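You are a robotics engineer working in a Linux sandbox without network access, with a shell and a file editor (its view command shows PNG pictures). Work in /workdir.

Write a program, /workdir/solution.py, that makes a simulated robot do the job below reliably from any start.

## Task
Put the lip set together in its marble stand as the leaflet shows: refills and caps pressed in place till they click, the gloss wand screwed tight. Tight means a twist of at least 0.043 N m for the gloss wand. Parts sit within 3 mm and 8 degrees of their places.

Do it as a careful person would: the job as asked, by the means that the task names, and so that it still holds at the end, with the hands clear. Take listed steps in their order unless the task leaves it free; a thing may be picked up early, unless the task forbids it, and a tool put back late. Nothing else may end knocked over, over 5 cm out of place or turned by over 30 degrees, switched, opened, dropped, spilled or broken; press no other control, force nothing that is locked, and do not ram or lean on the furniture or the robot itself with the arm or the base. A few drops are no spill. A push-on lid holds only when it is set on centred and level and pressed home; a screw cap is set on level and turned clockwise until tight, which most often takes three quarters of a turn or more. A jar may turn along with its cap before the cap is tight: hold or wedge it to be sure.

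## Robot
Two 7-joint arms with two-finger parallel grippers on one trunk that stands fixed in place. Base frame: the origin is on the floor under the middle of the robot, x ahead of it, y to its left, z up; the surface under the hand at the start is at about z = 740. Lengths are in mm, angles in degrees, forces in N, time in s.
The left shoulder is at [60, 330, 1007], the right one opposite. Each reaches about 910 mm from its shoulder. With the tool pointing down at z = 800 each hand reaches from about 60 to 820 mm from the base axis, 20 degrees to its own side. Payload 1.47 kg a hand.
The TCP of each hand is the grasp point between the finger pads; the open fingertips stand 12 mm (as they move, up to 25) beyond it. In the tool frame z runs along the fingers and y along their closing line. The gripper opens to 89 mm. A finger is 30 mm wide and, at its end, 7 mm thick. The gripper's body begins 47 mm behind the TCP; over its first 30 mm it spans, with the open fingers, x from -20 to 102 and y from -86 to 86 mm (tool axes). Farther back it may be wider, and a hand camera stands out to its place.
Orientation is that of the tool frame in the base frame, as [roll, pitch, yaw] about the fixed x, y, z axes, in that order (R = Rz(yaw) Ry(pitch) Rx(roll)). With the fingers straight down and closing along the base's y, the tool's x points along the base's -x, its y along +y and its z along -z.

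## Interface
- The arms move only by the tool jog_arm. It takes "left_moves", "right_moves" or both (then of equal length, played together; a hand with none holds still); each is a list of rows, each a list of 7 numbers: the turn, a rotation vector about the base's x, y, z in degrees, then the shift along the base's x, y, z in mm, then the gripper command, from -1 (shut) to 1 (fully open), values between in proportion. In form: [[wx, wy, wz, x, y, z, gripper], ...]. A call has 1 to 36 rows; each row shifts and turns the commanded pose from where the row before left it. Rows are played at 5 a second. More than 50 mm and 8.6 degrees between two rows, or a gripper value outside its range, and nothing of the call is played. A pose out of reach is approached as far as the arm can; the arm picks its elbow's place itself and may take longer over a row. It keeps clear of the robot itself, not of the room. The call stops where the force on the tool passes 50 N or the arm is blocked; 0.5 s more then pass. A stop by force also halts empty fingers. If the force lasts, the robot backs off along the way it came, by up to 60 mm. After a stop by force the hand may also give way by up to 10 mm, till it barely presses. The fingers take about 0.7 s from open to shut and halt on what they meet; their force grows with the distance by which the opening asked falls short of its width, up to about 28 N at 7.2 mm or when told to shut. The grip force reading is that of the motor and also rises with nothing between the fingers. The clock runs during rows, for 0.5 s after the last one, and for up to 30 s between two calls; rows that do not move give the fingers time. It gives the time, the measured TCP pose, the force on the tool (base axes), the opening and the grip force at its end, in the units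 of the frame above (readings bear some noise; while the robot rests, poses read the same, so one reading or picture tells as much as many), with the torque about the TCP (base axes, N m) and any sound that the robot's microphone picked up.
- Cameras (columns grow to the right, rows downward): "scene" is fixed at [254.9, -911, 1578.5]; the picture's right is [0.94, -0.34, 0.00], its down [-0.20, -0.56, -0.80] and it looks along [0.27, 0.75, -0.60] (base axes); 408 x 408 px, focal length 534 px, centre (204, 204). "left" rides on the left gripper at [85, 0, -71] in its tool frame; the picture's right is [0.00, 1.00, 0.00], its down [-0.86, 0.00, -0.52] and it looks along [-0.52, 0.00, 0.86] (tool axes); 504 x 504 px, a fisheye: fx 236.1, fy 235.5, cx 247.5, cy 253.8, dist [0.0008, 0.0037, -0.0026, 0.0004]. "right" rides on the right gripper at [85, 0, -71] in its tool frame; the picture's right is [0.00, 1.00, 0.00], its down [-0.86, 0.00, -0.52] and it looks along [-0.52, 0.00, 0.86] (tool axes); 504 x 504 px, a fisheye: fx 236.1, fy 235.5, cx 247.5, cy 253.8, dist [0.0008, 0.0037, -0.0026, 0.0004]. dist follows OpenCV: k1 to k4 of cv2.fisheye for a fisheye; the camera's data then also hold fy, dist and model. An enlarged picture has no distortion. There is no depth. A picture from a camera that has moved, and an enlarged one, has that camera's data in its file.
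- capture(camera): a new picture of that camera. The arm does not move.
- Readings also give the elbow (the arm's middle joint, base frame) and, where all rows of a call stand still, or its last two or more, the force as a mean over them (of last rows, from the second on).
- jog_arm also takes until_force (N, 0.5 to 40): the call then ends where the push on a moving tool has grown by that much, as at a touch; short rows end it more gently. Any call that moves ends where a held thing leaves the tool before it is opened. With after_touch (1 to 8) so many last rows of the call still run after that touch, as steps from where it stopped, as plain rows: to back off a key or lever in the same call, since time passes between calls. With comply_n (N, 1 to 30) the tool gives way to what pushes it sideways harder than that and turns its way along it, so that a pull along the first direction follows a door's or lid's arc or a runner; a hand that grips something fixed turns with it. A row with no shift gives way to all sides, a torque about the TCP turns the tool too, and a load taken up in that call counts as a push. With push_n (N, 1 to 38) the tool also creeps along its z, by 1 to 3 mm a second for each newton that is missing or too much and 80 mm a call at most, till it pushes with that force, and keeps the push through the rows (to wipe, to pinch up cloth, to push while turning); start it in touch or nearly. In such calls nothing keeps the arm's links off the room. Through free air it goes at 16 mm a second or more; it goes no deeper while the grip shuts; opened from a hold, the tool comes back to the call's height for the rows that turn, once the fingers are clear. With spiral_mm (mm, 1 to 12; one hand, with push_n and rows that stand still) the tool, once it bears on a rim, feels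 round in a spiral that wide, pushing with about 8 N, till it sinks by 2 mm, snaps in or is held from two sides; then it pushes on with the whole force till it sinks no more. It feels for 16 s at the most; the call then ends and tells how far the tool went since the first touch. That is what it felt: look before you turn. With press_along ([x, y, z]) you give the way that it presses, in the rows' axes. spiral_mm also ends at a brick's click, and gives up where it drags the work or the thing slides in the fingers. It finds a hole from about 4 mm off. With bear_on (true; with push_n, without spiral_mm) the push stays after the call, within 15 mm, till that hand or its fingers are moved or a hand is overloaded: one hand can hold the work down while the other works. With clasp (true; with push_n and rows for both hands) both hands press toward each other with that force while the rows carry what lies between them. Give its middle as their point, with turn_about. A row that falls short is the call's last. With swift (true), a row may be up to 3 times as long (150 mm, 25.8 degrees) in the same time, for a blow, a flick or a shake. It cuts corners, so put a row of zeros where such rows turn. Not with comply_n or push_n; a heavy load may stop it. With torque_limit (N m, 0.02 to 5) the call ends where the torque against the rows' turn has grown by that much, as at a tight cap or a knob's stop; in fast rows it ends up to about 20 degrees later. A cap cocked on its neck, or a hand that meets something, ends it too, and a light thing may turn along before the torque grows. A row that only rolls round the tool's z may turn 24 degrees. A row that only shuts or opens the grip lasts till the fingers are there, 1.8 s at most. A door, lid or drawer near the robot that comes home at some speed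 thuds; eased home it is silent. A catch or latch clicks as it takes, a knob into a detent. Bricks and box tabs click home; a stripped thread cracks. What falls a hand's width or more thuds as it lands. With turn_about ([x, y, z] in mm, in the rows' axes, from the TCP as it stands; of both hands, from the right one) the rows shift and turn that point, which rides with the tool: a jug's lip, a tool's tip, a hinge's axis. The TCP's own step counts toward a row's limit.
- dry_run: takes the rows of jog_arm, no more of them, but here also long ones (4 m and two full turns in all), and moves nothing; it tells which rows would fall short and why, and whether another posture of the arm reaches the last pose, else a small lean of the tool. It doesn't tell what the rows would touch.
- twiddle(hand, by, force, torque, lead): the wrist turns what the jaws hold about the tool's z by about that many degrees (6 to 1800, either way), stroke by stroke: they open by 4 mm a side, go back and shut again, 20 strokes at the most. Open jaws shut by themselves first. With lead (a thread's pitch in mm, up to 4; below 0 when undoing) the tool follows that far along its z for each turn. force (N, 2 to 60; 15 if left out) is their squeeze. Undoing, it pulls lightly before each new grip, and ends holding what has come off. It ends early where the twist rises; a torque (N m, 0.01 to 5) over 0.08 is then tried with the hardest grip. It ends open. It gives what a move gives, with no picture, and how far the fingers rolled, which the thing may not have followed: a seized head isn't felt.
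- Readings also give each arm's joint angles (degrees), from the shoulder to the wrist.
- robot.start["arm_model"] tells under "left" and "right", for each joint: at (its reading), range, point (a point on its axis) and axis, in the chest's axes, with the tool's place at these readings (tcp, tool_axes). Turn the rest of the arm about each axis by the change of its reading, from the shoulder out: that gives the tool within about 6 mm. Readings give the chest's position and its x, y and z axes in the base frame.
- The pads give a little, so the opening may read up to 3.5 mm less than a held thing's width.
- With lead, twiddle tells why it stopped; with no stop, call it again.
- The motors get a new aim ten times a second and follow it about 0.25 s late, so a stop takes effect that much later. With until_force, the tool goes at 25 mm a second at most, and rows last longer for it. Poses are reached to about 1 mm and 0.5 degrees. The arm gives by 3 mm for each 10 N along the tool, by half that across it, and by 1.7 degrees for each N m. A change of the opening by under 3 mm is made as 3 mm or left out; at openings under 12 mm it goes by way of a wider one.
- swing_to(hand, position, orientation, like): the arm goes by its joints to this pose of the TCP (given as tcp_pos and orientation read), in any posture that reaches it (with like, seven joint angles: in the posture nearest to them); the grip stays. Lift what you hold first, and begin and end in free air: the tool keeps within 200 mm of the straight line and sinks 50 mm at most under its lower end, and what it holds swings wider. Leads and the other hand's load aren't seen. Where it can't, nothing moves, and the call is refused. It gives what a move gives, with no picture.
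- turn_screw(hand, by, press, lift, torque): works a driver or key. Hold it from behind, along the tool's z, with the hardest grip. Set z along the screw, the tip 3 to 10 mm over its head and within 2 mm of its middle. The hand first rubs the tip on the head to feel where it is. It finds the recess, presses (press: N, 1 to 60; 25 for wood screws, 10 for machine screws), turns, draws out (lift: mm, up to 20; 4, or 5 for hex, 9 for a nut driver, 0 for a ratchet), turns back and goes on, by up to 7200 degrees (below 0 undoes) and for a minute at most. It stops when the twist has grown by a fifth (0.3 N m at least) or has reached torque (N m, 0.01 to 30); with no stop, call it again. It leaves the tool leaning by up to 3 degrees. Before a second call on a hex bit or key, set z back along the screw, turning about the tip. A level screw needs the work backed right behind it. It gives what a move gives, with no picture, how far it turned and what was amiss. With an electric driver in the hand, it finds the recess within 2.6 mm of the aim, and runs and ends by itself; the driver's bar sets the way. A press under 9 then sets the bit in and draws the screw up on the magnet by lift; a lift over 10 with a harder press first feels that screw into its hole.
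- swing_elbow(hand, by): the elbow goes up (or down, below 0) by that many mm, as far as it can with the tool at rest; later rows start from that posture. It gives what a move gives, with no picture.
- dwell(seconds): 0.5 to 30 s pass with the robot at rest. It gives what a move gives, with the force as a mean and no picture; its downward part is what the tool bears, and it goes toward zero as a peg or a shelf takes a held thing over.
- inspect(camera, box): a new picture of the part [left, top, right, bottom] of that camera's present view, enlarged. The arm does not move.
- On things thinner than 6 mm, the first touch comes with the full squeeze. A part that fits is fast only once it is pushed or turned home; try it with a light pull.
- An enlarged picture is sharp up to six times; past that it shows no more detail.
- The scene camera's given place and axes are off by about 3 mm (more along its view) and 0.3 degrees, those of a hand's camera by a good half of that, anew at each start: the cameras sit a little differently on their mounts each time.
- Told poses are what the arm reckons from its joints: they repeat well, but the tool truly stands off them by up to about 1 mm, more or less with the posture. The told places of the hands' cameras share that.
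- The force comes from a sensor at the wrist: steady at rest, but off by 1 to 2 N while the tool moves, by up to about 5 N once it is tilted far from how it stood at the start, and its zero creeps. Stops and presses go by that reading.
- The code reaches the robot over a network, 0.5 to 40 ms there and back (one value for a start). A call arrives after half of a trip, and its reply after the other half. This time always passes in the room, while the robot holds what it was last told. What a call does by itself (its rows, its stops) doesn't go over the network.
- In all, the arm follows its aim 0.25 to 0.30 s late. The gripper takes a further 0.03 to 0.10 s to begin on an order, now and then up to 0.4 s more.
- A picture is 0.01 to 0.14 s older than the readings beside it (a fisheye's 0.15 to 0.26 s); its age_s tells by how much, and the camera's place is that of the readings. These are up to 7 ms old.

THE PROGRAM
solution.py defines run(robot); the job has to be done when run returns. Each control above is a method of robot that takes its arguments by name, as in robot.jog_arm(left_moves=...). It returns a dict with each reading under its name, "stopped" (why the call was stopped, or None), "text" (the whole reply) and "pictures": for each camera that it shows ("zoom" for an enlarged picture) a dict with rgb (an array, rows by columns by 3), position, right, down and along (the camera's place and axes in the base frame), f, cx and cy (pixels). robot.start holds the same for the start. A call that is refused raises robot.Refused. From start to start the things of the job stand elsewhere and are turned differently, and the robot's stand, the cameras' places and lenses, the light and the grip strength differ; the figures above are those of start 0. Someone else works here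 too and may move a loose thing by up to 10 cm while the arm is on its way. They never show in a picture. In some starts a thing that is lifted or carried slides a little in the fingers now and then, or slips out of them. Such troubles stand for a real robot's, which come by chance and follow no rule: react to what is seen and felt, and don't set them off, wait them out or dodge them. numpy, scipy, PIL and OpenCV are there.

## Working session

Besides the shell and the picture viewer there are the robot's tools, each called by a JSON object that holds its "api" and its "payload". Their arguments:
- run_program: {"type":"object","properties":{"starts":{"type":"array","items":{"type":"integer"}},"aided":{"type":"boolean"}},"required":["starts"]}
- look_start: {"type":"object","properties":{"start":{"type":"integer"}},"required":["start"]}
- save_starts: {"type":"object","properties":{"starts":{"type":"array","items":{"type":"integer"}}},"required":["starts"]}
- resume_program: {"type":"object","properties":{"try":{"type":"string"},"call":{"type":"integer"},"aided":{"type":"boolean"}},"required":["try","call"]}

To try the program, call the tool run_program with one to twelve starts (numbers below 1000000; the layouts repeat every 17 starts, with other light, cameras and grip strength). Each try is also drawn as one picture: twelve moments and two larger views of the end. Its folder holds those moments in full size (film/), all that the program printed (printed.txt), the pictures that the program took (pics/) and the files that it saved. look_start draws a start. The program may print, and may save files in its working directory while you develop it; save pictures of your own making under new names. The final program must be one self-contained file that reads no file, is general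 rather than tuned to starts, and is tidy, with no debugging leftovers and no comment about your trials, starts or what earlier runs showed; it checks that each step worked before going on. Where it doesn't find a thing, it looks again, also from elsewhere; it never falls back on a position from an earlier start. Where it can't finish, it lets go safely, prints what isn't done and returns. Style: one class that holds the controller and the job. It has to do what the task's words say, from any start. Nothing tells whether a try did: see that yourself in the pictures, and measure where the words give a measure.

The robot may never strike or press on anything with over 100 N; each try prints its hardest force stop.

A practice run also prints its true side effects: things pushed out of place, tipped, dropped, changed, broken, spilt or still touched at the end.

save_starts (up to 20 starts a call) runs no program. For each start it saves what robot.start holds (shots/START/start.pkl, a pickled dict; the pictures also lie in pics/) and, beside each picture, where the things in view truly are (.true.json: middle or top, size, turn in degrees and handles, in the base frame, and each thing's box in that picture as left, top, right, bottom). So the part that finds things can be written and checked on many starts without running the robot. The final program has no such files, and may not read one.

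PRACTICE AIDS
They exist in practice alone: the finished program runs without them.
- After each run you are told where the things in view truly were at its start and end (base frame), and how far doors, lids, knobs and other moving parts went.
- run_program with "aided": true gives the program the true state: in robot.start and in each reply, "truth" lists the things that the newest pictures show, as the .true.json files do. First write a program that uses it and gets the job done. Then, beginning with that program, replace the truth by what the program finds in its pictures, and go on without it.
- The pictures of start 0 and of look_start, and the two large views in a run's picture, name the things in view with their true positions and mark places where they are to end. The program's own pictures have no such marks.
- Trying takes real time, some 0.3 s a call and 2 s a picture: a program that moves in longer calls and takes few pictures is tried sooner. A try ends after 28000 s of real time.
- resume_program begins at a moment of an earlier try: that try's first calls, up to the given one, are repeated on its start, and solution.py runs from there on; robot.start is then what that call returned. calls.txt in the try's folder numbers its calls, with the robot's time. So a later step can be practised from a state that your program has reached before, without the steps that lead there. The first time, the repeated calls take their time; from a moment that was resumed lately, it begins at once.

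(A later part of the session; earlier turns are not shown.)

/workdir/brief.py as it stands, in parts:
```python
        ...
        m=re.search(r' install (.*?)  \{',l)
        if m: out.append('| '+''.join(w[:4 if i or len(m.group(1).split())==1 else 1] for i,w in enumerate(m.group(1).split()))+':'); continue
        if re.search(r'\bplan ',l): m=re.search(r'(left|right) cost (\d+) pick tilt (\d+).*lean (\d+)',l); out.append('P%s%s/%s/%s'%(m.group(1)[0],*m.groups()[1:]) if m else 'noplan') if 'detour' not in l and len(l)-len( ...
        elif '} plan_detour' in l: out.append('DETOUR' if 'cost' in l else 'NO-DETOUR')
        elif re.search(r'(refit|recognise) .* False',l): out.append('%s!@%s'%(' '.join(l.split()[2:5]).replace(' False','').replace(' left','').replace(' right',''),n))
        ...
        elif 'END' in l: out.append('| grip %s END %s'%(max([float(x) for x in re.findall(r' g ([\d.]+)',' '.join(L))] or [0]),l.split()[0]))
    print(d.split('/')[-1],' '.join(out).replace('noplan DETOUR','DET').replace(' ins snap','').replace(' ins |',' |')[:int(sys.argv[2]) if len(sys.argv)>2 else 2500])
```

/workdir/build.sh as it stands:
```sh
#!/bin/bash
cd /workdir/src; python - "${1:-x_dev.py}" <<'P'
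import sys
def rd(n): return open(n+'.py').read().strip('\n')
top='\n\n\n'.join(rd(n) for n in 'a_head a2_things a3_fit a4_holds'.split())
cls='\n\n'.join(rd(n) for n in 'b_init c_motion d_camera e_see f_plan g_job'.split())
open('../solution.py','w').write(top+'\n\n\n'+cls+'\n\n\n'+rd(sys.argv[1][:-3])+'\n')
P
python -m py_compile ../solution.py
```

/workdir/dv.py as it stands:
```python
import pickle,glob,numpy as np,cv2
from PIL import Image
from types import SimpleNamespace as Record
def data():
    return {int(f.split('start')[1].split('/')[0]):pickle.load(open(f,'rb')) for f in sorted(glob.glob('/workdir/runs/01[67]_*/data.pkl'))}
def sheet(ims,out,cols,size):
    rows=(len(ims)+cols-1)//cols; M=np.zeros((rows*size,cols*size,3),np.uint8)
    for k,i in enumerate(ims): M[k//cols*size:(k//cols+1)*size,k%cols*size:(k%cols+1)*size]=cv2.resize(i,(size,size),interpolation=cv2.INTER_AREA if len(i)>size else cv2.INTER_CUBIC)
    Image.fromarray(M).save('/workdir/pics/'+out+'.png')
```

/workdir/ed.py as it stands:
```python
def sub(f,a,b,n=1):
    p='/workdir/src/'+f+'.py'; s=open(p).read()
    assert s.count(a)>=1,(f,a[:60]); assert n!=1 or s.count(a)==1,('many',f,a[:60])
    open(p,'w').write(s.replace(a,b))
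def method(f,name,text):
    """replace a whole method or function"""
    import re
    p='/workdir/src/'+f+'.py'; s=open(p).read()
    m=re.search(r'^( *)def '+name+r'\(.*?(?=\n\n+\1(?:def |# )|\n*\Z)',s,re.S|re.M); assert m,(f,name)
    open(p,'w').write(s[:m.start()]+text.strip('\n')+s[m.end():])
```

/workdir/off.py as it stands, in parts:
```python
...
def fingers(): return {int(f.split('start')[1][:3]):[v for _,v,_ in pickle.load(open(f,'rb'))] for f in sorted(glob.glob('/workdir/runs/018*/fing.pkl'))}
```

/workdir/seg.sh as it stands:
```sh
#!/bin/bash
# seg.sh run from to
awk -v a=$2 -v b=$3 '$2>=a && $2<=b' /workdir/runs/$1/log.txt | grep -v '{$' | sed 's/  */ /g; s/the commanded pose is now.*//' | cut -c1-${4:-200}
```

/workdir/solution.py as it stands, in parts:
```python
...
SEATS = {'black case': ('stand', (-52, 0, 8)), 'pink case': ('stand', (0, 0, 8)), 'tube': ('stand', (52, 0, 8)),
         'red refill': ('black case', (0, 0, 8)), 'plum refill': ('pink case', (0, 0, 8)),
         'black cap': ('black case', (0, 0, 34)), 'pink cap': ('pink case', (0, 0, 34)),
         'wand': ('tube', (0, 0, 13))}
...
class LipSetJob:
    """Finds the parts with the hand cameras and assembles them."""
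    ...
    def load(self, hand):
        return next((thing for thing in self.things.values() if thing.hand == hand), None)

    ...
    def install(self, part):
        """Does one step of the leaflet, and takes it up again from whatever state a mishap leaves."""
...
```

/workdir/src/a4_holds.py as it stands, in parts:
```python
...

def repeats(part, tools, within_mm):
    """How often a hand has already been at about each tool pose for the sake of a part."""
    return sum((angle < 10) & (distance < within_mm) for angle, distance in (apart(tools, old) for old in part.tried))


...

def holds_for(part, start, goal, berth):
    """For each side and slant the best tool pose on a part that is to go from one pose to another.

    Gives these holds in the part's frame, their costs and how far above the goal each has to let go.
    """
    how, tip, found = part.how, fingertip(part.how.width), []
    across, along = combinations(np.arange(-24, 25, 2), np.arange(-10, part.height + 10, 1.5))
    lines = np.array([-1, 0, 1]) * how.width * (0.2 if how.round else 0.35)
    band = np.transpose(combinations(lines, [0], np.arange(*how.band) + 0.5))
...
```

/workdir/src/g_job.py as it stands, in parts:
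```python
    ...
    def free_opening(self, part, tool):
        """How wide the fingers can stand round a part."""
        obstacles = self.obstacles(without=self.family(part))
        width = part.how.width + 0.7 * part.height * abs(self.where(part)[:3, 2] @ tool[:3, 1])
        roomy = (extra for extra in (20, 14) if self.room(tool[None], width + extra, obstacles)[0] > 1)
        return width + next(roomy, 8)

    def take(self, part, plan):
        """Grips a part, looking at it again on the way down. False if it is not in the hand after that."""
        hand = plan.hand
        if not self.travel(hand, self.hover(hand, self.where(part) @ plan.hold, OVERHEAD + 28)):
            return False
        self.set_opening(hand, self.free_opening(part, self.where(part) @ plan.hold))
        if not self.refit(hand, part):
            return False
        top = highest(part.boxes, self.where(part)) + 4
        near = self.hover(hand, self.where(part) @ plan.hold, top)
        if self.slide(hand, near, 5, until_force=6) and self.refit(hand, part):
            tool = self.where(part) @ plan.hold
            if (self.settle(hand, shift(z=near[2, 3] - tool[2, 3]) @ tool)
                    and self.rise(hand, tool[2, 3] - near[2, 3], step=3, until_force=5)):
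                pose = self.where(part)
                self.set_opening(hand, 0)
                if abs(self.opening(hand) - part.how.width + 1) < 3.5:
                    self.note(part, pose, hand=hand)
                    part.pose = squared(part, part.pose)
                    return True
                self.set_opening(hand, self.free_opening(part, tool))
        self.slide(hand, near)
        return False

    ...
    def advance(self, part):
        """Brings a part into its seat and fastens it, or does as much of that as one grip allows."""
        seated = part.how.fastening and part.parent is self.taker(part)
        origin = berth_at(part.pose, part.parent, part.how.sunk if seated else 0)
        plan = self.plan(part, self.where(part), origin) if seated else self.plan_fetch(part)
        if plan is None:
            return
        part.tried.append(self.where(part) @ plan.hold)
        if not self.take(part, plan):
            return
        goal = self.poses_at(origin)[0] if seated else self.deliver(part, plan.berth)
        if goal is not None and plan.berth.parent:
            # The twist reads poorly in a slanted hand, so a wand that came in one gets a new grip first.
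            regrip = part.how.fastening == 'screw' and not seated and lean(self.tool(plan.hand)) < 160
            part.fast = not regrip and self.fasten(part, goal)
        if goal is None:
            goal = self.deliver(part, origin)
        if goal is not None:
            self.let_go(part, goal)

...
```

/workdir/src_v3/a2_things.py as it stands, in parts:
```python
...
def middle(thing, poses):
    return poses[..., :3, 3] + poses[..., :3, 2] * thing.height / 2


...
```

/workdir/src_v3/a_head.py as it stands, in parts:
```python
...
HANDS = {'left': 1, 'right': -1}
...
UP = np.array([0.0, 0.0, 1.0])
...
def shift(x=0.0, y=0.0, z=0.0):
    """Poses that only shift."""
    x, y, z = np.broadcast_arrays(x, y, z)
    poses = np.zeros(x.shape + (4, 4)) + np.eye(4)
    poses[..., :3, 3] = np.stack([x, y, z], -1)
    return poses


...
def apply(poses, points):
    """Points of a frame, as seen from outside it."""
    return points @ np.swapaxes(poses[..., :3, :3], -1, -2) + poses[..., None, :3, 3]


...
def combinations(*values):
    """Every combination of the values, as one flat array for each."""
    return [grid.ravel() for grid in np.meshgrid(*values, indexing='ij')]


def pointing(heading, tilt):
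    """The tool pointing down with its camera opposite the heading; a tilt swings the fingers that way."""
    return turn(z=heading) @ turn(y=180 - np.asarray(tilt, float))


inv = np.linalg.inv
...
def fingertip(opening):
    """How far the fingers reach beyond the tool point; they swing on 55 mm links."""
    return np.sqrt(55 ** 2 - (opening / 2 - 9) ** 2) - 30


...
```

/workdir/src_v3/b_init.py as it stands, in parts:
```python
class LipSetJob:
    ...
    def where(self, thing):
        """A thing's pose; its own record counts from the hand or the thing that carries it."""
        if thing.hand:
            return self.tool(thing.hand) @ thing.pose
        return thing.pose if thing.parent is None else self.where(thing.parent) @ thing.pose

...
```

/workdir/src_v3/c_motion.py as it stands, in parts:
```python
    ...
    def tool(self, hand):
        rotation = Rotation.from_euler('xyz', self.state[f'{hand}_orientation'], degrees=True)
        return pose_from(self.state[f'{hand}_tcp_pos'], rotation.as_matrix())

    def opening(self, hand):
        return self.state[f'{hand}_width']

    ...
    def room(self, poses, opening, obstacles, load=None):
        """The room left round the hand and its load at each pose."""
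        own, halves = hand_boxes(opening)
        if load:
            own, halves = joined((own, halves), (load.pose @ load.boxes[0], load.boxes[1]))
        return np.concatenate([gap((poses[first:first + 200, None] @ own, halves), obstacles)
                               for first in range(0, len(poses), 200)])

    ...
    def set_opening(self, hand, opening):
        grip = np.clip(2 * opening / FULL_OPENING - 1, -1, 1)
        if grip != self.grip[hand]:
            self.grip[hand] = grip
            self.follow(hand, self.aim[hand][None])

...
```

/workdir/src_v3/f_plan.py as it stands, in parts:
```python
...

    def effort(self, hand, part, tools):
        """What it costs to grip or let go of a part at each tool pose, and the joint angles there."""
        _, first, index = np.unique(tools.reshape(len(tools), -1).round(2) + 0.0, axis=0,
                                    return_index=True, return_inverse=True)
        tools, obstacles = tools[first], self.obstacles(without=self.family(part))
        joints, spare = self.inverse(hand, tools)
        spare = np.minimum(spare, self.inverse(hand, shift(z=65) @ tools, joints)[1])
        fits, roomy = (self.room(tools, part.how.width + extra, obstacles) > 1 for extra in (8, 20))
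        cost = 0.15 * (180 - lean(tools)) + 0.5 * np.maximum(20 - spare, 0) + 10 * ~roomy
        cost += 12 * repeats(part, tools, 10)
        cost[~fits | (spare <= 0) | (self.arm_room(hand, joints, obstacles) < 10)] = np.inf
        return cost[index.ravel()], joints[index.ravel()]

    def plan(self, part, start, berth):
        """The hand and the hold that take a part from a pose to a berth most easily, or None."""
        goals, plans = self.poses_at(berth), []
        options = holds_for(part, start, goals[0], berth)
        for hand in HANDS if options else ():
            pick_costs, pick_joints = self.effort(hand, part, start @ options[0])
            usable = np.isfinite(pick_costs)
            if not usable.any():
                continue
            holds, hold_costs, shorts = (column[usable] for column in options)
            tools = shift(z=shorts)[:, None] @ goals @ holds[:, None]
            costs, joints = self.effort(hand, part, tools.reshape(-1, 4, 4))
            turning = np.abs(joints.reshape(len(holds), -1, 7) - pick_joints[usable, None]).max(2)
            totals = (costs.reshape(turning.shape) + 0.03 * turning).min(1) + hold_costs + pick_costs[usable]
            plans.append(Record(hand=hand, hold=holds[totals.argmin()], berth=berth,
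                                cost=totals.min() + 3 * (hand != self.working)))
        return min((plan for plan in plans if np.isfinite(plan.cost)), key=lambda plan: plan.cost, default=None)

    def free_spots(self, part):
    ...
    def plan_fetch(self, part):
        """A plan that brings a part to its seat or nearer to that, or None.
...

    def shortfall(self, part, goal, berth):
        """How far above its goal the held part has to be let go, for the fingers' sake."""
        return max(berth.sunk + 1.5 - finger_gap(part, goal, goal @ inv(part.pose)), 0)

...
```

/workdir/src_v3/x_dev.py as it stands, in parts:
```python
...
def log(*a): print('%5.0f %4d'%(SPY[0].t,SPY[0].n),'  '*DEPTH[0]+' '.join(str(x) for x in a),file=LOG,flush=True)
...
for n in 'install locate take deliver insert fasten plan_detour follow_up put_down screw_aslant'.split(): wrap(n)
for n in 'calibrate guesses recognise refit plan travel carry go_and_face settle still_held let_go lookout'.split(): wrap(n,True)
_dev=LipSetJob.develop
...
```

View /workdir/pics/m1.png

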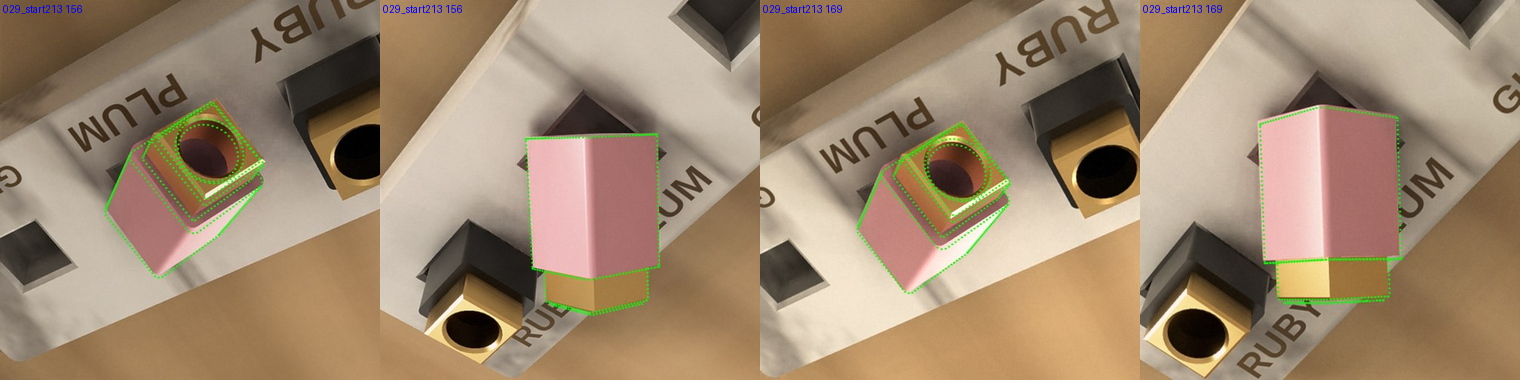

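```bash
cd /workdir && python - <<'E'
from ed import *
sub('a4_holds','''def holds_for(''','''def breadth(part, pose, tool):
    """About how wide a part is between the fingers."""
    x, y, z = np.abs(tool[:3, 1] @ pose[:3, :3])
    return part.how.width * (np.hypot(x, y) if part.how.round else x + y) + 0.7 * part.height * z


def holds_for(''')
sub('f_plan','def effort(self, hand, part, tools):','def effort(self, hand, part, tools, wider=0.0):')
sub('f_plan','self.room(tools, part.how.width + extra, obstacles)','self.room(tools, part.how.width + wider + extra, obstacles)')
sub('f_plan','''    def shortfall(''','''    def plan_rescue(self, part):
        """A plan without a berth that lifts a part out of an awkward place by any grip at all, or None."""
        pose, plans = self.where(part), []
        tilts, heights, depths = combinations((0, 20, 40, 60), np.linspace(*part.how.band, 5)[1:], (3, 7, 11))
        for heading in range(0, 360, 15):
            tips = shift(*apply(pose, np.outer(heights, UP)).T) @ pointing(heading, tilts) @ shift(z=depths)
            wider = breadth(part, pose, tips[0]) - part.how.width
            tools = tips @ shift(z=-fingertip(part.how.width + wider))
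            for hand in HANDS if abs(tips[0, :3, 1] @ pose[:3, 2]) < 0.55 else ():
                costs = self.effort(hand, part, tools, wider)[0] + wider - depths
                costs += 0.3 * np.abs(heights - np.mean(part.how.band))
                plans.append(Record(hand=hand, hold=inv(pose) @ tools[costs.argmin()], berth=None, cost=costs.min()))
        return cheapest(plans)

    def shortfall(''')
sub('f_plan',"        return min((plan for plan in plans if np.isfinite(plan.cost)), key=lambda plan: plan.cost, default=None)\n","        return cheapest(plans)\n")
sub('a4_holds','''def repeats(''','''def cheapest(plans):
    return min((plan for plan in plans if np.isfinite(plan.cost)), key=lambda plan: plan.cost, default=None)


def repeats(''')
sub('g_job',"        width = part.how.width + 0.7 * part.height * abs(self.where(part)[:3, 2] @ tool[:3, 1])\n","        width = breadth(part, self.where(part), tool)\n")
sub('g_job',"                if abs(self.opening(hand) - part.how.width + 1) < 3.5:\n","                if -4.5 < self.opening(hand) - part.how.width < (2.5 if plan.berth else 30):\n")
sub('g_job','''        plan = self.plan(part, self.where(part), origin) if seated else self.plan_fetch(part)
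        if plan is None:
            return
        part.tried.append(self.where(part) @ plan.hold)
        if not self.take(part, plan):
            return
''','''        if seated:
            plan = self.plan(part, self.where(part), origin)
        else:
            plan = self.plan_fetch(part) or self.plan_rescue(part)
        if plan is None:
            return
        part.tried.append(self.where(part) @ plan.hold)
        if not self.take(part, plan) or plan.berth is None:
            return
''')
sub('x_dev',"'calibrate guesses recognise refit plan travel","'calibrate guesses recognise refit plan plan_rescue travel")
E
./build.sh; cat off.py | head -30; cat rp.py
```

```text
from dv import *
import time,sys
PARTS='a_head a2_things a3_fit a4_holds b_init c_motion d_camera e_see f_plan g_job'.split()
exec(''.join(open(f'/workdir/src/{f}.py').read() for f in PARTS))
np.set_printoptions(precision=2,suppress=True,linewidth=170)
def kind_of(t): return [k for k in('leaflet','stand','holder','refill','wand','tube','cap','case') if k in t['name']][0]
def true_pose(t,th):
    c=t['centre']
    if th.kind=='leaflet': return shift(c[0],c[1],TABLE)@turn(z=t['yaw'])@shift(y=-96)@turn(x=-36)
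    if t['tilt']>45: return shift(c[0],c[1],740+th.boxes[1][:,0].max())@turn(z=t['yaw'])@turn(y=-90)@shift(z=-th.height/2)
    return shift(c[0],c[1],t['foot_top_z'][0])@turn(z=t['yaw'])
def job(d=None):
    j=LipSetJob(Record(start=pickle.load(open('/workdir/shots/7/start.pkl','rb'))))
    if d:
        for t,v,_ in d['log']:
            if t=='start':
                v=Record(**v); c=j.cameras[v.hand]; c.mount=inv(v.tool)@v.pose
                x, y = combinations(np.arange(380, 640, 10), np.arange(60, 400, 10) * HANDS[v.hand])
                c.wood = np.median(sample(v.rgb, project(v, np.c_[x, y, 0 * x + TABLE])[None])[0], 0)
    return j
def dev(j,v):
    v=Record(**v); o=v.opening; j.develop(v.hand,v); v.opening=o; return v
def views(j,d,tag): return [dev(j,v) for t,v,_ in d['log'] if t==tag]
def mid(th,T): return apply(T,np.array([[0,0,th.height/2]]))[0]
def draw(v,th,T,im=None,col=(0,255,0),sc=1):
    im=cv2.resize(v.rgb,None,fx=sc,fy=sc,interpolation=cv2.INTER_CUBIC) if im is None else im
    p,_=visible_edges(th,T,v)
    for u in (project(v,apply(T,p))+.5)*sc-.5: cv2.circle(im,tuple(int(round(a*16)) for a in u),12,col,-1,cv2.LINE_AA,4)
    return im
FING=pose_from((0,0,0),[[0,1,0],[0,0,1],[1,0,0]])
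# replay of logged fits
from off import *
import os,re
def picture_files(run): return sorted(glob.glob(run+'/pics/*.png'),key=lambda f:int(os.path.basename(f).split('_')[0]))
def numbered(run):
    calls=[int(l.split()[0]) for l in open(run+'/calls.txt') if l.split()[-1] in('capture','inspect')]
    return dict(zip(calls,[f for f in picture_files(run) if not os.path.basename(f).startswith('000_')]))
def load_fit(path,bare=False):
    d=pickle.load(open(path,'rb')); run=os.path.dirname(path); j=job(); j.state=d['state']; j.tabletop=d['tabletop'].astype(np.float32)
    for n,(P,par,h,f,*r) in d['snap'].items(): t=j.things[n]; t.pose,t.parent,t.hand,t.fast=P,par and j.things[par],h,f; t.sure,t.examined=r or (True,True)
    V=[]
    if bare: return j
    for v in d['views']:
        v=Record(**v); v.rgb=np.array(Image.open(numbered(run)[v.number]).convert('RGB'))
        keep=dict(vars(v)); c=j.cameras['left']; c.wood=v.wood; v=j.develop('left',dict(rgb=v.rgb,f=1,cx=0,cy=0)); vars(v).update(keep); V.append(v)
    th=j.things[d['name']]; j.prepare(V,th); return j,th,V,d
```

{"api": "resume_program", "payload": {"try": "029_start213", "call": 156, "aided": true}}

```text
start 213: the program ran to its end; ended at 250 s after 0 calls; force stops 0; side effects: none; picture: runs/030_start213/film.png
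truly, at the start (base frame, mm): marble lipstick stand middle [641.0, 34.0, 753.0], turned 0.0 degrees; lipstick case middle [594.0, -178.0, 762.0], turned 64.0 degrees; lipstick case middle [659.0, 299.0, 762.0], turned -132.0 degrees; lip gloss tube middle [557.0, -365.0, 772.0], turned 13.0 degrees; lipstick refill middle [747.0, -301.0, 778.0], turned -77.0 degrees; square lipstick cap middle [424.0, 5.0, 752.0], turned -121.0 degrees; lipstick refill middle [737.0, -259.0, 778.0], turned -77.0 degrees; square lipstick cap middle [483.0, -60.0, 752.0], turned 87.0 degrees; gloss wand middle [760.0, -356.0, 799.0], turned -77.0 degrees
truly, at the end (base frame, mm): marble lipstick stand middle [641.0, 34.0, 753.0], turned 0.0 degrees; lipstick case middle [589.0, 33.0, 770.0], turned 90.0 degrees; lipstick case middle [634.0, 27.0, 780.0], turned 108.0 degrees; lip gloss tube middle [557.0, -365.0, 772.0], turned 13.0 degrees; lipstick refill middle [747.0, -301.0, 778.0], turned -77.0 degrees; square lipstick cap middle [424.0, 5.0, 752.0], turned -121.0 degrees; lipstick refill middle [737.0, -259.0, 778.0], turned -77.0 degrees; square lipstick cap middle [483.0, -60.0, 752.0], turned 87.0 degrees; gloss wand middle [760.0, -356.0, 799.0], turned -77.0 degrees; lip set leaflet middle [863.0, 53.0, 873.0], turned -83.0 degrees; refill holder middle [749.0, -309.0, 771.0], turned -77.0 degrees
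ine 625, in __init__
    self.cameras = {hand: self.load_camera(hand) for hand in HANDS}
                          ~~~~~~~~~~~~~~~~^^^^^^
  File "solution.py", line 883, in load_camera
    picture = self.robot.start['pictures'][hand]
              ~~~~~~~~~~~~~~~~~~~~~~~~~~~~^^^^^^
KeyError: 'left'
```

{"api": "save_starts", "payload": {"starts": [213]}}

```text
shots/213: start.pkl, pics/000_scene.true.json, pics/000_right.true.json, pics/000_left.true.json
```

```bash
cd /workdir && cat > mkres.py <<'E'
# builds a dev solution.py that goes on from the state logged at a fit: mkres.py run_startN call [step names...]
import sys,glob,pickle,base64,zlib,subprocess,numpy as np
from off import *
run,call=sys.argv[1],int(sys.argv[2]); s=run.split('start')[1]
d=pickle.load(open(sorted(glob.glob(f'runs/{run}/fit_{call:04d}_*.pkl'))[0],'rb'))
st=pickle.load(open(f'shots/{s}/start.pkl','rb')); j=LipSetJob(Record(start=st))
cams={h:dict(mount=c.mount,wood=c.wood,lens=dict(vars(c.lens),rgb=np.zeros((504,1)))) for h,c in j.cameras.items()}
for f in sorted(glob.glob(f'runs/{run}/fit_*.pkl')):
    for v in pickle.load(open(f,'rb'))['views']:
        h=min(cams,key=lambda h:np.abs(cams[h]['wood']-v['wood']).sum()); cams[h]['mount']=inv(v['tool'])@v['pose']
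blob=base64.b64encode(zlib.compress(pickle.dumps(dict(cams=cams,arms={h:vars(a) for h,a in j.arms.items()},snap=d['snap'],tabletop=d['tabletop'],steps=sys.argv[3:]))))
open('src/x_res.py','w').write(open('src/x_dev.py').read()+f'''
import base64,zlib
D=pickle.loads(zlib.decompress(base64.b64decode({blob!r})))
LipSetJob.load_arm=lambda j,h:Record(**D['arms'][h])
LipSetJob.load_camera=lambda j,h:Record(mount=D['cams'][h]['mount'],wood=D['cams'][h]['wood'],lens=Record(**D['cams'][h]['lens']))
def assemble(j):
    j.tabletop=D['tabletop'].astype(np.float32); j.grip={{h:min(2*j.opening(h)/89-1,1) for h in HANDS}}
    for n,(P,par,h,f,s,e) in D['snap'].items():
        t=j.things[n]; t.pose,t.parent,t.hand,t.fast,t.sure,t.examined=P,par and j.things[par],h,f,s,e
        if h: j.grip[h]=-1
    all(j.install(j.things[n]) for n in D['steps'] or [n for n in SEATS if not j.things[n].fast])
LipSetJob.assemble=assemble
_run=run
def run(robot):
    robot.start=robot.dwell(seconds=0.5); _run(robot)
''')
subprocess.run(['./build.sh','x_res.py'])
E
sleep 5; python mkres.py 029_start213 169 "pink case"; ls -la solution.py
```

```text
-rw-r--r-- 1 agent agent 90186 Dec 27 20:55 solution.py
```

{"api": "resume_program", "payload": {"try": "029_start213", "call": 169, "aided": true}}

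```text
start 213: the program ran to its end; ended at 430 s after 92 calls; force stops 0; side effects: none; picture: runs/032_start213/film.png
truly, at the start (base frame, mm): marble lipstick stand middle [641.0, 34.0, 753.0], turned 0.0 degrees; lipstick case middle [594.0, -178.0, 762.0], turned 64.0 degrees; lipstick case middle [659.0, 299.0, 762.0], turned -132.0 degrees; lip gloss tube middle [557.0, -365.0, 772.0], turned 13.0 degrees; lipstick refill middle [747.0, -301.0, 778.0], turned -77.0 degrees; square lipstick cap middle [424.0, 5.0, 752.0], turned -121.0 degrees; lipstick refill middle [737.0, -259.0, 778.0], turned -77.0 degrees; square lipstick cap middle [483.0, -60.0, 752.0], turned 87.0 degrees; gloss wand middle [760.0, -356.0, 799.0], turned -77.0 degrees
truly, at the end (base frame, mm): marble lipstick stand middle [641.0, 34.0, 753.0], turned 0.0 degrees; lipstick case middle [589.0, 33.0, 770.0], turned 90.0 degrees; lipstick case middle [640.0, 33.0, 770.0], turned 0.0 degrees; lip gloss tube middle [557.0, -365.0, 772.0], turned 13.0 degrees; lipstick refill middle [747.0, -301.0, 778.0], turned -77.0 degrees; square lipstick cap middle [424.0, 5.0, 752.0], turned -121.0 degrees; lipstick refill middle [737.0, -259.0, 778.0], turned -77.0 degrees; square lipstick cap middle [483.0, -60.0, 752.0], turned 87.0 degrees; gloss wand middle [760.0, -356.0, 799.0], turned -77.0 degrees
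Not done: tube, red refill, plum refill, black cap, pink cap, wand
```

```bash
cd /workdir && ./seg.sh 032_start213 0 95 190 | grep -v "plan pink case None\|plan_detour"
```

```text
 288 8 recognise pink case True [0.88/0.78/0.4] moved [-0.5 -0.4 -0.1] -> [633.4 26.2 781.2] lean 60.9 in None err [-0.6 -0.8 1.2] tilt 62
 288 8 } locate pink case True
 288 8 plan_rescue pink case left cost 4 pick tilt 0 hold [-8.5 -7.4 23.3] lean 61 cpu 1.1
 298 12 refit pink case left True [0.97/0.67/0.3] moved [-0.2 0.1 -0.4] -> [633.3 26.3 780.9] lean 61.3 in None err [-0.7 -0.7 0.9] tilt 62
 302 15 refit pink case left True [0.97/0.61/0.3] moved [-0.2 -0.2 -0. ] -> [633.1 26.1 780.9] lean 61.5 in None err [-0.9 -0.9 0.9] tilt 62
 310 20 } take pink case True
 329 26 > jog_arm [599.2, -120.6, 775.8] F [0.1, 0.3, 0.5] T [-0.06, -0.02, 0.01] w 34.4 g 26.7 the force on the tool changed by as much as was asked; the c 
 332 28 let_go pink case None
 332 28 } put_down pink case None
 346 37 recognise pink case True [0.40/0.25/-0.6 0.40/0.33/-0.9 0.97/0.87/0.5] moved [ 13.4 -10.5 -12.2] -> [ 617.4 -131.2 753.1] lean 90.0 in None err [ 0.4 -0.2 1.1] tilt 90
 358 43 recognise pink case True [0.89/0.95/0.9] moved [ 0.1 -0.2 0.1] -> [ 617.5 -131.3 753.2] lean 90.0 in None err [ 0.5 -0.3 1.2] tilt 90
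 358 43 } locate pink case True
 368 49 recognise stand True [1.00/0.92/0.5] moved [0.1 0.4 0.5] -> [641.8 33.8 753.7] lean 0.2 in None err [ 0.8 -0.2 0.7] tilt 0
 368 49 } locate stand True
 368 49 plan pink case right cost 69 pick tilt 15 hold [-20. 0. 35.4] lean 75 cpu 0.2
 373 53 refit pink case right True [0.99/0.75/0.3] moved [ 0.9 -0.2 0. ] -> [ 618.4 -131.5 753.2] lean 90.0 in None err [ 1.4 -0.5 1.2] tilt 90
 379 56 refit pink case right True [0.97/0.76/0.8] moved [-0.5 0. -0.3] -> [ 617.9 -131.5 752.9] lean 89.9 in None err [ 0.9 -0.5 0.9] tilt 90
 385 61 } take pink case True
 385 61 lookout pink case offset [-80. -60. 57.8] tilt 75 cam up cpu 0.3
 396 67 refit pink case right True [0.96/0.64/0.4] moved [0.3 0.1 0. ] -> [562.4 -27.5 828.1] lean 0.2 in right err [ 0.4 -0.5 0.1] tilt 0
 397 69 refit stand right True [0.95/0.92/0.5] moved [-0.8 -0.7 -0.4] -> [640.9 33.1 753.3] lean 0.2 in None err [-0.1 -0.9 0.3] tilt 0
 407 75 > jog_arm {'comply_n': 2} [641.1, 13.5, 788.6] F [0.4, 0.4, 0.2] T [-0.12, 0.07, -0.01] w 24.8 g 26.2 
 407 75 } insert pink case True off goal (tool axes) [ 5.2 0.4 -1.6] base [ 0.4 -0.2 5.5]
 407 75 } deliver pink case 
 407 75 } fasten pink case True
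 410 77 let_go pink case None
 426 90 recognise stand True [0.97/0.98/0.5] moved [0.7 0.7 0.5] -> [641.6 33.8 753.8] lean 0.1 in None err [ 0.6 -0.2 0.8] tilt 0
 426 90 recognise pink case True [0.92/0.64/0.4] moved [-0.4 -0.2 -0.1] -> [641.2 33.6 770.7] lean 0.1 in stand err [1.2 0.6 0.7] tilt 0
 426 90 } locate pink case True
 426 90 } install pink case True
 430 91 END real 76 wait 62 cpu 12 pics 18
```

```bash
cd /workdir && cat src/x_dev.py > src/x_drop.py && cat >> src/x_drop.py <<'E'
RNG=[None]; DROPPED={}
_follow=LipSetJob.follow; _carry=LipSetJob.carry; INCARRY=[False]
def carry(j,hand,goal):
    if RNG[0] is None: RNG[0]=np.random.default_rng(int(j.cameras['left'].wood.sum()*7+j.arms['left'].at.sum()*100)%100000)
    p=j.load(hand); INCARRY[0]=DROPPED.get(p.name,0)<1 and RNG[0].random()<0.45
    try: return _carry(j,hand,goal)
    finally: INCARRY[0]=False
def follow(j,hand,poses,**o):
    if INCARRY[0] and len(poses)>=9 and sys._getframe(1).f_code.co_name=='carry':
        INCARRY[0]=False; p=j.load(hand); DROPPED[p.name]=1
        k=len(poses) if RNG[0].random()<0.55 else int(RNG[0].integers(len(poses)//2,len(poses)))
        if not _follow(j,hand,poses[:k],**o): return False
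        log('DROP',p.name,middle(p,j.where(p))); j.set_opening(hand,p.how.width+6); j.set_opening(hand,0); return False
    return _follow(j,hand,poses,**o)
import sys
LipSetJob.carry=carry; LipSetJob.follow=follow
E
python - <<'E'
s=open('/workdir/brief.py').read()
s=s.replace("        elif '} plan_detour' in l:","        elif 'plan_rescue' in l: out.append('RESCUE' if 'cost' in l else 'NO-RESCUE')\n        elif 'DROP' in l: out.append('DROP')\n        elif '} plan_detour' in l:")
s=s.replace("' '.join(out).replace('noplan DETOUR','DET')","re.sub(r'(noplan NO-DETOUR ?)+','nop ',' '.join(out)).replace('noplan DETOUR','DET').replace('recognise ','rec ')")
s=s.replace("if m: out.append('| '","if m and len(l)-len(l[11:].lstrip())>11: out.append('^'); continue\n        if m: out.append('| '")
open('/workdir/brief.py','w').write(s)
E
./build.sh x_drop.py
```

```text
(no output)
```

{"api": "run_program", "payload": {"starts": [221,222,224,226,227,228,230,232], "aided": true}}

```text
start 221: the program ran to its end; ended at 1142 s after 767 calls; force stops 0; side effects: none; picture: runs/033_start221/film.png
truly, at the start (base frame, mm): marble lipstick stand middle [520.0, 128.0, 753.0], turned 40.0 degrees; lipstick case middle [780.0, -71.0, 762.0], turned -34.0 degrees; lipstick case middle [644.0, 331.0, 762.0], turned 54.0 degrees; lip gloss tube middle [779.0, 12.0, 772.0], turned -103.0 degrees; lipstick refill middle [607.0, -211.0, 778.0], turned -124.0 degrees; square lipstick cap middle [674.0, 189.0, 752.0], turned 85.0 degrees; lipstick refill middle [632.0, -175.0, 778.0], turned -124.0 degrees; square lipstick cap middle [686.0, -90.0, 752.0], turned 64.0 degrees; gloss wand middle [576.0, -258.0, 799.0], turned -124.0 degrees; refill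 holder middle [603.0, -218.0, 771.0], turned -124.0 degrees
truly, at the end (base frame, mm): marble lipstick stand middle [520.0, 128.0, 753.0], turned 40.0 degrees; lipstick case middle [481.0, 94.0, 770.0], turned 40.0 degrees; lipstick case middle [520.0, 128.0, 770.0], turned 40.0 degrees; lip gloss tube middle [560.0, 161.0, 780.0], turned -49.0 degrees; lipstick refill middle [481.0, 94.0, 790.0], turned -66.0 degrees; square lipstick cap middle [481.0, 94.0, 806.0], turned 40.0 degrees; lipstick refill middle [520.0, 128.0, 790.0], turned -82.0 degrees; square lipstick cap middle [520.0, 128.0, 806.0], turned 40.0 degrees; gloss wand middle [560.0, 161.0, 802.0], turned -53.0 degrees

start 222: the program ran to its end; ended at 792 s after 552 calls; force stops 0; side effects: ls wand on the floor; picture: runs/033_start222/film.png
truly, at the start (base frame, mm): marble lipstick stand middle [436.0, -58.0, 753.0], turned 131.0 degrees; lipstick case middle [669.0, 357.0, 762.0], turned -45.0 degrees; lipstick case middle [583.0, 255.0, 762.0], turned 95.0 degrees; lip gloss tube middle [595.0, -5.0, 772.0], turned 93.0 degrees; lipstick refill middle [681.0, -241.0, 778.0], turned -117.0 degrees; square lipstick cap middle [652.0, 176.0, 752.0], turned 179.0 degrees; lipstick refill middle [701.0, -202.0, 778.0], turned -117.0 degrees; square lipstick cap middle [591.0, 364.0, 752.0], turned 91.0 degrees; gloss wand middle [656.0, -291.0, 799.0], turned -117.0 degrees; refill holder middle [678.0, -249.0, 771.0], turned -117.0 degrees
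truly, at the end (base frame, mm): marble lipstick stand middle [436.0, -58.0, 753.0], turned 131.0 degrees; lipstick case middle [471.0, -98.0, 770.0], turned -49.0 degrees; lipstick case middle [436.0, -58.0, 770.0], turned 41.0 degrees; lip gloss tube middle [403.0, -19.0, 780.0], turned 41.0 degrees; square lipstick cap middle [471.0, -98.0, 806.0], turned 41.0 degrees; square lipstick cap middle [436.0, -58.0, 806.0], turned 41.0 degrees; gloss wand middle [273.0, -1080.0, 10.0], turned -54.0 degrees
Not done: wand

start 224: the program ran to its end; ended at 1030 s after 680 calls; force stops 0; side effects: none; picture: runs/033_start224/film.png
truly, at the start (base frame, mm): marble lipstick stand middle [639.0, 45.0, 753.0], turned 158.0 degrees; lipstick case middle [543.0, 254.0, 762.0], turned -39.0 degrees; lipstick case middle [455.0, 13.0, 762.0], turned -100.0 degrees; lip gloss tube middle [658.0, -284.0, 772.0], turned 48.0 degrees; lipstick refill middle [514.0, -249.0, 778.0], turned -128.0 degrees; square lipstick cap middle [759.0, 155.0, 752.0], turned -27.0 degrees; lipstick refill middle [541.0, -214.0, 778.0], turned -128.0 degrees; square lipstick cap middle [583.0, 163.0, 752.0], turned -89.0 degrees; gloss wand middle [480.0, -293.0, 799.0], turned -128.0 degrees; refill holder middle [510.0, -255.0, 771.0], turned -128.0 degrees
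truly, at the end (base frame, mm): marble lipstick stand middle [640.0, 45.0, 753.0], turned 158.0 degrees; lipstick case middle [688.0, 25.0, 770.0], turned -112.0 degrees; lipstick case middle [640.0, 45.0, 770.0], turned -112.0 degrees; lip gloss tube middle [591.0, 66.0, 780.0], turned 68.0 degrees; square lipstick cap middle [688.0, 25.0, 806.0], turned 67.0 degrees; lipstick refill middle [640.0, 45.0, 790.0], turned -158.0 degrees; square lipstick cap middle [640.0, 45.0, 806.0], turned -112.0 degrees; gloss wand middle [591.0, 66.0, 802.0], turned 130.0 degrees; refill holder middle [510.0, -255.0, 771.0], turned -128.0 degrees

start 226: the program ran to its end; ended at 1131 s after 758 calls; force stops 0; side effects: none; picture: runs/033_start226/film.png
truly, at the start (base frame, mm): marble lipstick stand middle [570.0, 62.0, 753.0], turned 41.0 degrees; lipstick case middle [504.0, -110.0, 762.0], turned -75.0 degrees; lipstick case middle [574.0, 283.0, 762.0], turned 100.0 degrees; lip gloss tube middle [445.0, -233.0, 772.0], turned 48.0 degrees; lipstick refill middle [684.0, -216.0, 778.0], turned -109.0 degrees; square lipstick cap middle [755.0, 159.0, 752.0], turned -149.0 degrees; lipstick refill middle [698.0, -175.0, 778.0], turned -109.0 degrees; square lipstick cap middle [655.0, 262.0, 752.0], turned 136.0 degrees; gloss wand middle [666.0, -269.0, 799.0], turned -109.0 degrees; refill holder middle [682.0, -224.0, 771.0], turned -109.0 degrees
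truly, at the end (base frame, mm): marble lipstick stand middle [571.0, 62.0, 753.0], turned 41.0 degrees; lipstick case middle [532.0, 28.0, 770.0], turned -49.0 degrees; lipstick case middle [571.0, 62.0, 770.0], turned 41.0 degrees; lip gloss tube middle [610.0, 97.0, 780.0], turned 39.0 degrees; lipstick refill middle [532.0, 28.0, 790.0], turned -108.0 degrees; square lipstick cap middle [532.0, 28.0, 806.0], turned -138.0 degrees; lipstick refill middle [571.0, 62.0, 790.0], turned -107.0 degrees; square lipstick cap middle [571.0, 62.0, 806.0], turned 131.0 degrees; gloss wand middle [610.0, 97.0, 802.0], turned 113.0 degrees

start 227: the program ran to its end; ended at 1122 s after 752 calls; force stops 0; side effects: none; picture: runs/033_start227/film.png
truly, at the start (base frame, mm): marble lipstick stand middle [603.0, -16.0, 753.0], turned 9.0 degrees; lipstick case middle [730.0, 109.0, 762.0], turned 23.0 degrees; lipstick case middle [554.0, 227.0, 762.0], turned -97.0 degrees; lip gloss tube middle [719.0, -152.0, 772.0], turned -92.0 degrees; lipstick refill middle [583.0, -158.0, 778.0], turned -60.0 degrees; square lipstick cap middle [579.0, 79.0, 752.0], turned 20.0 degrees; lipstick refill middle [561.0, -120.0, 778.0], turned -60.0 degrees; square lipstick cap middle [395.0, 224.0, 752.0], turned -69.0 degrees; gloss wand middle [611.0, -207.0, 799.0], turned -60.0 degrees; refill holder middle [587.0, -165.0, 771.0], turned -60.0 degrees
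truly, at the end (base frame, mm): marble lipstick stand middle [604.0, -16.0, 753.0], turned 9.0 degrees; lipstick case middle [553.0, -25.0, 770.0], turned 9.0 degrees; lipstick case middle [604.0, -16.0, 770.0], turned -81.0 degrees; lip gloss tube middle [655.0, -8.0, 780.0], turned -81.0 degrees; square lipstick cap middle [553.0, -25.0, 806.0], turned 99.0 degrees; square lipstick cap middle [604.0, -16.0, 806.0], turned 99.0 degrees; gloss wand middle [655.0, -8.0, 802.0], turned 99.0 degrees

start 228: the program ran to its end; ended at 1187 s after 800 calls; force stops 0; side effects: none; picture: runs/033_start228/film.png
truly, at the start (base frame, mm): marble lipstick stand middle [490.0, 29.0, 753.0], turned -46.0 degrees; lipstick case middle [617.0, 165.0, 762.0], turned -164.0 degrees; lipstick case middle [599.0, 277.0, 762.0], turned 12.0 degrees; lip gloss tube middle [679.0, -128.0, 772.0], turned 24.0 degrees; lipstick refill middle [588.0, -258.0, 778.0], turned -113.0 degrees; square lipstick cap middle [665.0, 19.0, 752.0], turned 176.0 degrees; lipstick refill middle [605.0, -217.0, 778.0], turned -113.0 degrees; square lipstick cap middle [694.0, 254.0, 752.0], turned -174.0 degrees; gloss wand middle [567.0, -310.0, 799.0], turned -113.0 degrees; refill holder middle [585.0, -265.0, 771.0], turned -113.0 degrees
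truly, at the end (base frame, mm): marble lipstick stand middle [490.0, 29.0, 753.0], turned -46.0 degrees; lipstick case middle [454.0, 66.0, 770.0], turned -46.0 degrees; lipstick case middle [490.0, 29.0, 770.0], turned -136.0 degrees; lip gloss tube middle [526.0, -9.0, 780.0], turned 44.0 degrees; square lipstick cap middle [454.0, 66.0, 806.0], turned 44.0 degrees; square lipstick cap middle [490.0, 29.0, 806.0], turned 44.0 degrees; gloss wand middle [526.0, -9.0, 802.0], turned 108.0 degrees

start 230: the program ran to its end; ended at 1249 s after 813 calls; force stops 0; side effects: none; picture: runs/033_start230/film.png
truly, at the start (base frame, mm): marble lipstick stand middle [641.0, 34.0, 753.0], turned 0.0 degrees; lipstick case middle [594.0, -178.0, 762.0], turned 64.0 degrees; lipstick case middle [659.0, 299.0, 762.0], turned -132.0 degrees; lip gloss tube middle [557.0, -365.0, 772.0], turned 13.0 degrees; lipstick refill middle [747.0, -301.0, 778.0], turned -77.0 degrees; square lipstick cap middle [424.0, 5.0, 752.0], turned -121.0 degrees; lipstick refill middle [737.0, -259.0, 778.0], turned -77.0 degrees; square lipstick cap middle [483.0, -60.0, 752.0], turned 87.0 degrees; gloss wand middle [760.0, -356.0, 799.0], turned -77.0 degrees
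truly, at the end (base frame, mm): marble lipstick stand middle [641.0, 34.0, 753.0], turned 0.0 degrees; lipstick case middle [589.0, 33.0, 770.0], turned -90.0 degrees; lipstick case middle [641.0, 34.0, 770.0], turned -180.0 degrees; lip gloss tube middle [693.0, 34.0, 780.0], turned 88.0 degrees; square lipstick cap middle [589.0, 33.0, 806.0], turned 0.0 degrees; square lipstick cap middle [641.0, 34.0, 806.0], turned 90.0 degrees; gloss wand middle [693.0, 34.0, 802.0], turned 4.0 degrees

start 232: the program ran to its end; ended at 1106 s after 757 calls; force stops 0; side effects: none; picture: runs/033_start232/film.png
truly, at the start (base frame, mm): marble lipstick stand middle [526.0, 103.0, 753.0], turned -177.0 degrees; lipstick case middle [518.0, -51.0, 762.0], turned -36.0 degrees; lipstick case middle [589.0, 14.0, 762.0], turned 80.0 degrees; lip gloss tube middle [742.0, -77.0, 772.0], turned -163.0 degrees; lipstick refill middle [636.0, -98.0, 778.0], turned -103.0 degrees; square lipstick cap middle [573.0, 216.0, 752.0], turned -157.0 degrees; lipstick refill middle [646.0, -55.0, 778.0], turned -103.0 degrees; square lipstick cap middle [750.0, 113.0, 752.0], turned 177.0 degrees; gloss wand middle [623.0, -152.0, 799.0], turned -103.0 degrees; refill holder middle [634.0, -106.0, 771.0], turned -103.0 degrees
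truly, at the end (base frame, mm): marble lipstick stand middle [526.0, 103.0, 753.0], turned -177.0 degrees; lipstick case middle [579.0, 106.0, 770.0], turned 3.0 degrees; lipstick case middle [527.0, 103.0, 770.0], turned 93.0 degrees; lip gloss tube middle [475.0, 101.0, 780.0], turned -177.0 degrees; square lipstick cap middle [579.0, 106.0, 806.0], turned 3.0 degrees; square lipstick cap middle [527.0, 103.0, 806.0], turned -177.0 degrees; gloss wand middle [475.0, 101.0, 802.0], turned -9.0 degrees
```

```bash
cd /workdir && python brief.py 033 1000;  grep -A12 "DROP wand" runs/033_start222/log.txt | sed 's/  */ /g' | cut -c1-200
```

```text
033_start221 | bcase: Pr57/30/30 | pcase: Pl17/0/0 | tube: Pr17/30/30 DROP carry!@198 SLIP@198 Pl4/0/0 | rrefi: Pr12/0/0 spiral@297/17 | prefi: Pr12/0/0 DROP carry!@342 SLIP@342 rec plum refill!@349 ^ Pl78/15/75 ins fasten!@398 Pl11/0/0 snap/17 | bcap: Pl24/30/60/14 | pcap: Pr24/30/60 DROP carry!@514 SLIP@514 ^ nop DET ins ^ Pr23/15/75/10 | wand: Pr8/15/15 DROP carry!@654 SLIP@654 ^ Pr26/15/75 spiral@703 ins Pl5/0/0 tw545 | bcap: | pcap: | grip 28.3 END 1142
033_start222 | bcase: Pl18/0/0 | pcase: Pl17/0/0 | tube: Pl4/0/0 | rrefi: Pr12/0/0/17 | prefi: Pr12/0/0/17 | bcap: Pl23/15/75/10 | pcap: Pl19/15/75/10 | wand: Pr3/0/0 DROP carry!@434 SLIP@434 thud rec wand!@441 rec wand!@453 rec wand!@473 locate!@487 rec wand!@493 rec wand!@506 rec wand!@512 rec wand!@518 rec wand!@537 locate!@551 install!@551 | grip 26.4 END 792
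033_start224 | bcase: Pl25/0/0 | pcase: Pl17/0/0 DROP carry!@136 SLIP@136 Pl17/0/0 | tube: Pr4/0/0 DROP carry!@222 SLIP@222 rec tube!@231 Pl3/0/0 | rrefi: Pr23/15/15/17 | prefi: Pr19/0/0/17 | bcap: Pl42/60/30/10 | pcap: Pl22/15/75 DROP carry!@469 SLIP@469 rec pink cap!@478 ^ DET ins ^ Pl24/30/60/10 | wand: Pr4/0/0 spiral@626 ins!@626[-1.7 1.2 -9.2] ins tw547 | bcap: | pcap: | grip 28.3 END 1030
033_start226 | bcase: Pl17/0/0 | pcase: Pl17/0/0 DROP carry!@133 SLIP@133 Pl16/0/0 | tube: Pl7/0/0 carry!@219 SLIP@219 rec tube!@227 Pl3/0/0 | rrefi: Pr12/0/0/17 | prefi: Pr12/0/0 DROP carry!@365 SLIP@365 ^ Pr11/0/0/17 | bcap: DET DROP carry!@456 SLIP@456 ^ Pl19/15/75/10 | pcap: DET ins ^ Pl23/30/60 DROP carry!@586 SLIP@586 Pr2/0/0 snap/14 | wand: Pr8/15/15 ins . . . . . . . . s s s s | bcap: | pcap: | grip 21.5 END 1131
033_start227 | bcase: Pl28/0/0 | pcase: Pl17/0/0 | tube: Pr3/0/0 DROP carry!@184 SLIP@184 Pr3/0/0 | rrefi: Pr11/0/0/17 | prefi: Pr12/0/0/17 | bcap: DET ins ^ Pl25/15/75 carry!@416 SLIP@416 rec black cap!@425 ^ DET carry!@468 SLIP@468 ^ Pl27/15/75/10 | pcap: Pl29/15/75 carry!@557 SLIP@557 rec pink cap!@566 ^ DET DROP carry!@606 SLIP@606 travel!@607 ^ Pl25/30/60/14 | wand: Pr5/0/0 ins tw516 | bcap: | pcap: | grip 28.5 END 1122
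033_start228 | bcase: Pl18/0/0 DROP carry!@89 SLIP@89 rec black case!@98 Pl73/15/75 | pcase: Pl17/0/0 refit pink case!@171 take!@172 rec pink case!@181 Pl17/0/0 DROP carry!@215 SLIP@215 Pl68/15/75 | tube: Pr4/0/0 DROP carry!@304 SLIP@304 DET ins Pr26/15/75 | rrefi: Pr12/0/0/17 | prefi: Pr12/0/0/17 | bcap: DET DROP carry!@540 ins ^ Pl22/15/75/10 | pcap: DET ins ^ Pl26/15/75/10 | wand: Pr3/0/0 DROP carry!@736 SLIP@736 Pr2/0/0 tw535 | bcap: | pcap: | grip 28.4 END 1187
033_start230 | bcase: Pr17/0/0 DROP carry!@89 SLIP@89 Pr68/15/75 | pcase: Pl17/0/0 | tube: Pr9/15/15 DROP carry!@224 SLIP@224 Pr12/30/30 | rrefi: Pr15/0/0 DROP carry!@316 SLIP@316 rec red refill!@323 ^ Pl77/15/75 ins fasten!@372 Pl11/0/0 snap/17 | prefi: Pr14/0/0/17 | bcap: Pr20/15/75 DROP carry!@492 SLIP@492 rec black cap!@501 ^ Pl35/15/75/10 | pcap: Pl19/15/75/10 | wand: Pr8/15/15 DROP carry!@640 SLIP@640 rec wand!@647 ^ Pr26/15/75 ins Pr7/15/15 . . . . . . . . s s s s | bcap: | pcap: | grip 28.4 END 1249
033_start232 | bcase: Pl17/0/0 DROP carry!@89 SLIP@89 Pl17/0/0 | pcase: Pl17/0/0 | tube: Pr9/15/15 DROP carry!@221 SLIP@221 Pr3/0/0 | rrefi: Pr11/0/0/17 | prefi: Pr11/0/0/17 | bcap: Pl23/15/75 DROP thud carry!@406 SLIP@406 ^ DET ins ^ Pl24/30/60/10 | pcap: DET ins ^ Pl24/30/60 snap/8 | wand: Pr3/0/0 DROP carry!@640 SLIP@640 rec wand!@647 ^ Pl25/15/75 ins Pl2/0/0 tw538 | bcap: | pcap: | grip 22.3 END 1106
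 624 432 DROP wand [ 518. -144.3 847.5]
 626 434 carry right False
 626 434 still_held wand False
 626 434 } deliver wand None
 626 434 deliver wand {
 626 434 } deliver wand None
 626 434 locate wand {
 628 435 > swing_to [543.6, -153.4, 906.6] F [-1.2, -0.4, -0.2] T [0.04, -0.18, 0.0] w 0.0 g 21.7 {'heard': 'thud'}
 636 441 recognise wand False [0.13/-0.96/0.5 0.10/-1.00/0.5 0.00/0.00/0.5 0.22/0.21/0.5] moved [0. 0. 0.] -> [ 518. -144. 749.5] lean 90.0 in None err [245. 936. 739.5] tilt 90
 642 447 guesses wand [array([406., -40., 776.])]
 652 453 recognise wand False [0.21/-0.22/0.5 0.42/0.16/0.5 0.42/0.18/0.5 0.10/0.59/0.5] moved [0. 0. 0.] -> [405.8 -40.3 775.5] lean 90.0 in None err [ 132.8 1039.7 765.5] tilt 90
 670 467 guesses wand [array([404., -43., 776.])]
 680 473 recognise wand False [0.36/-0.13/0.5 0.38/-0.93/0.5 0.30/-0.02/0.5 0.33/0.36/0.5] moved [0. 0. 0.] -> [403.8 -43.1 775.5] lean 90.0 in None err [ 130.8 1036.9 765.5] tilt 90
```

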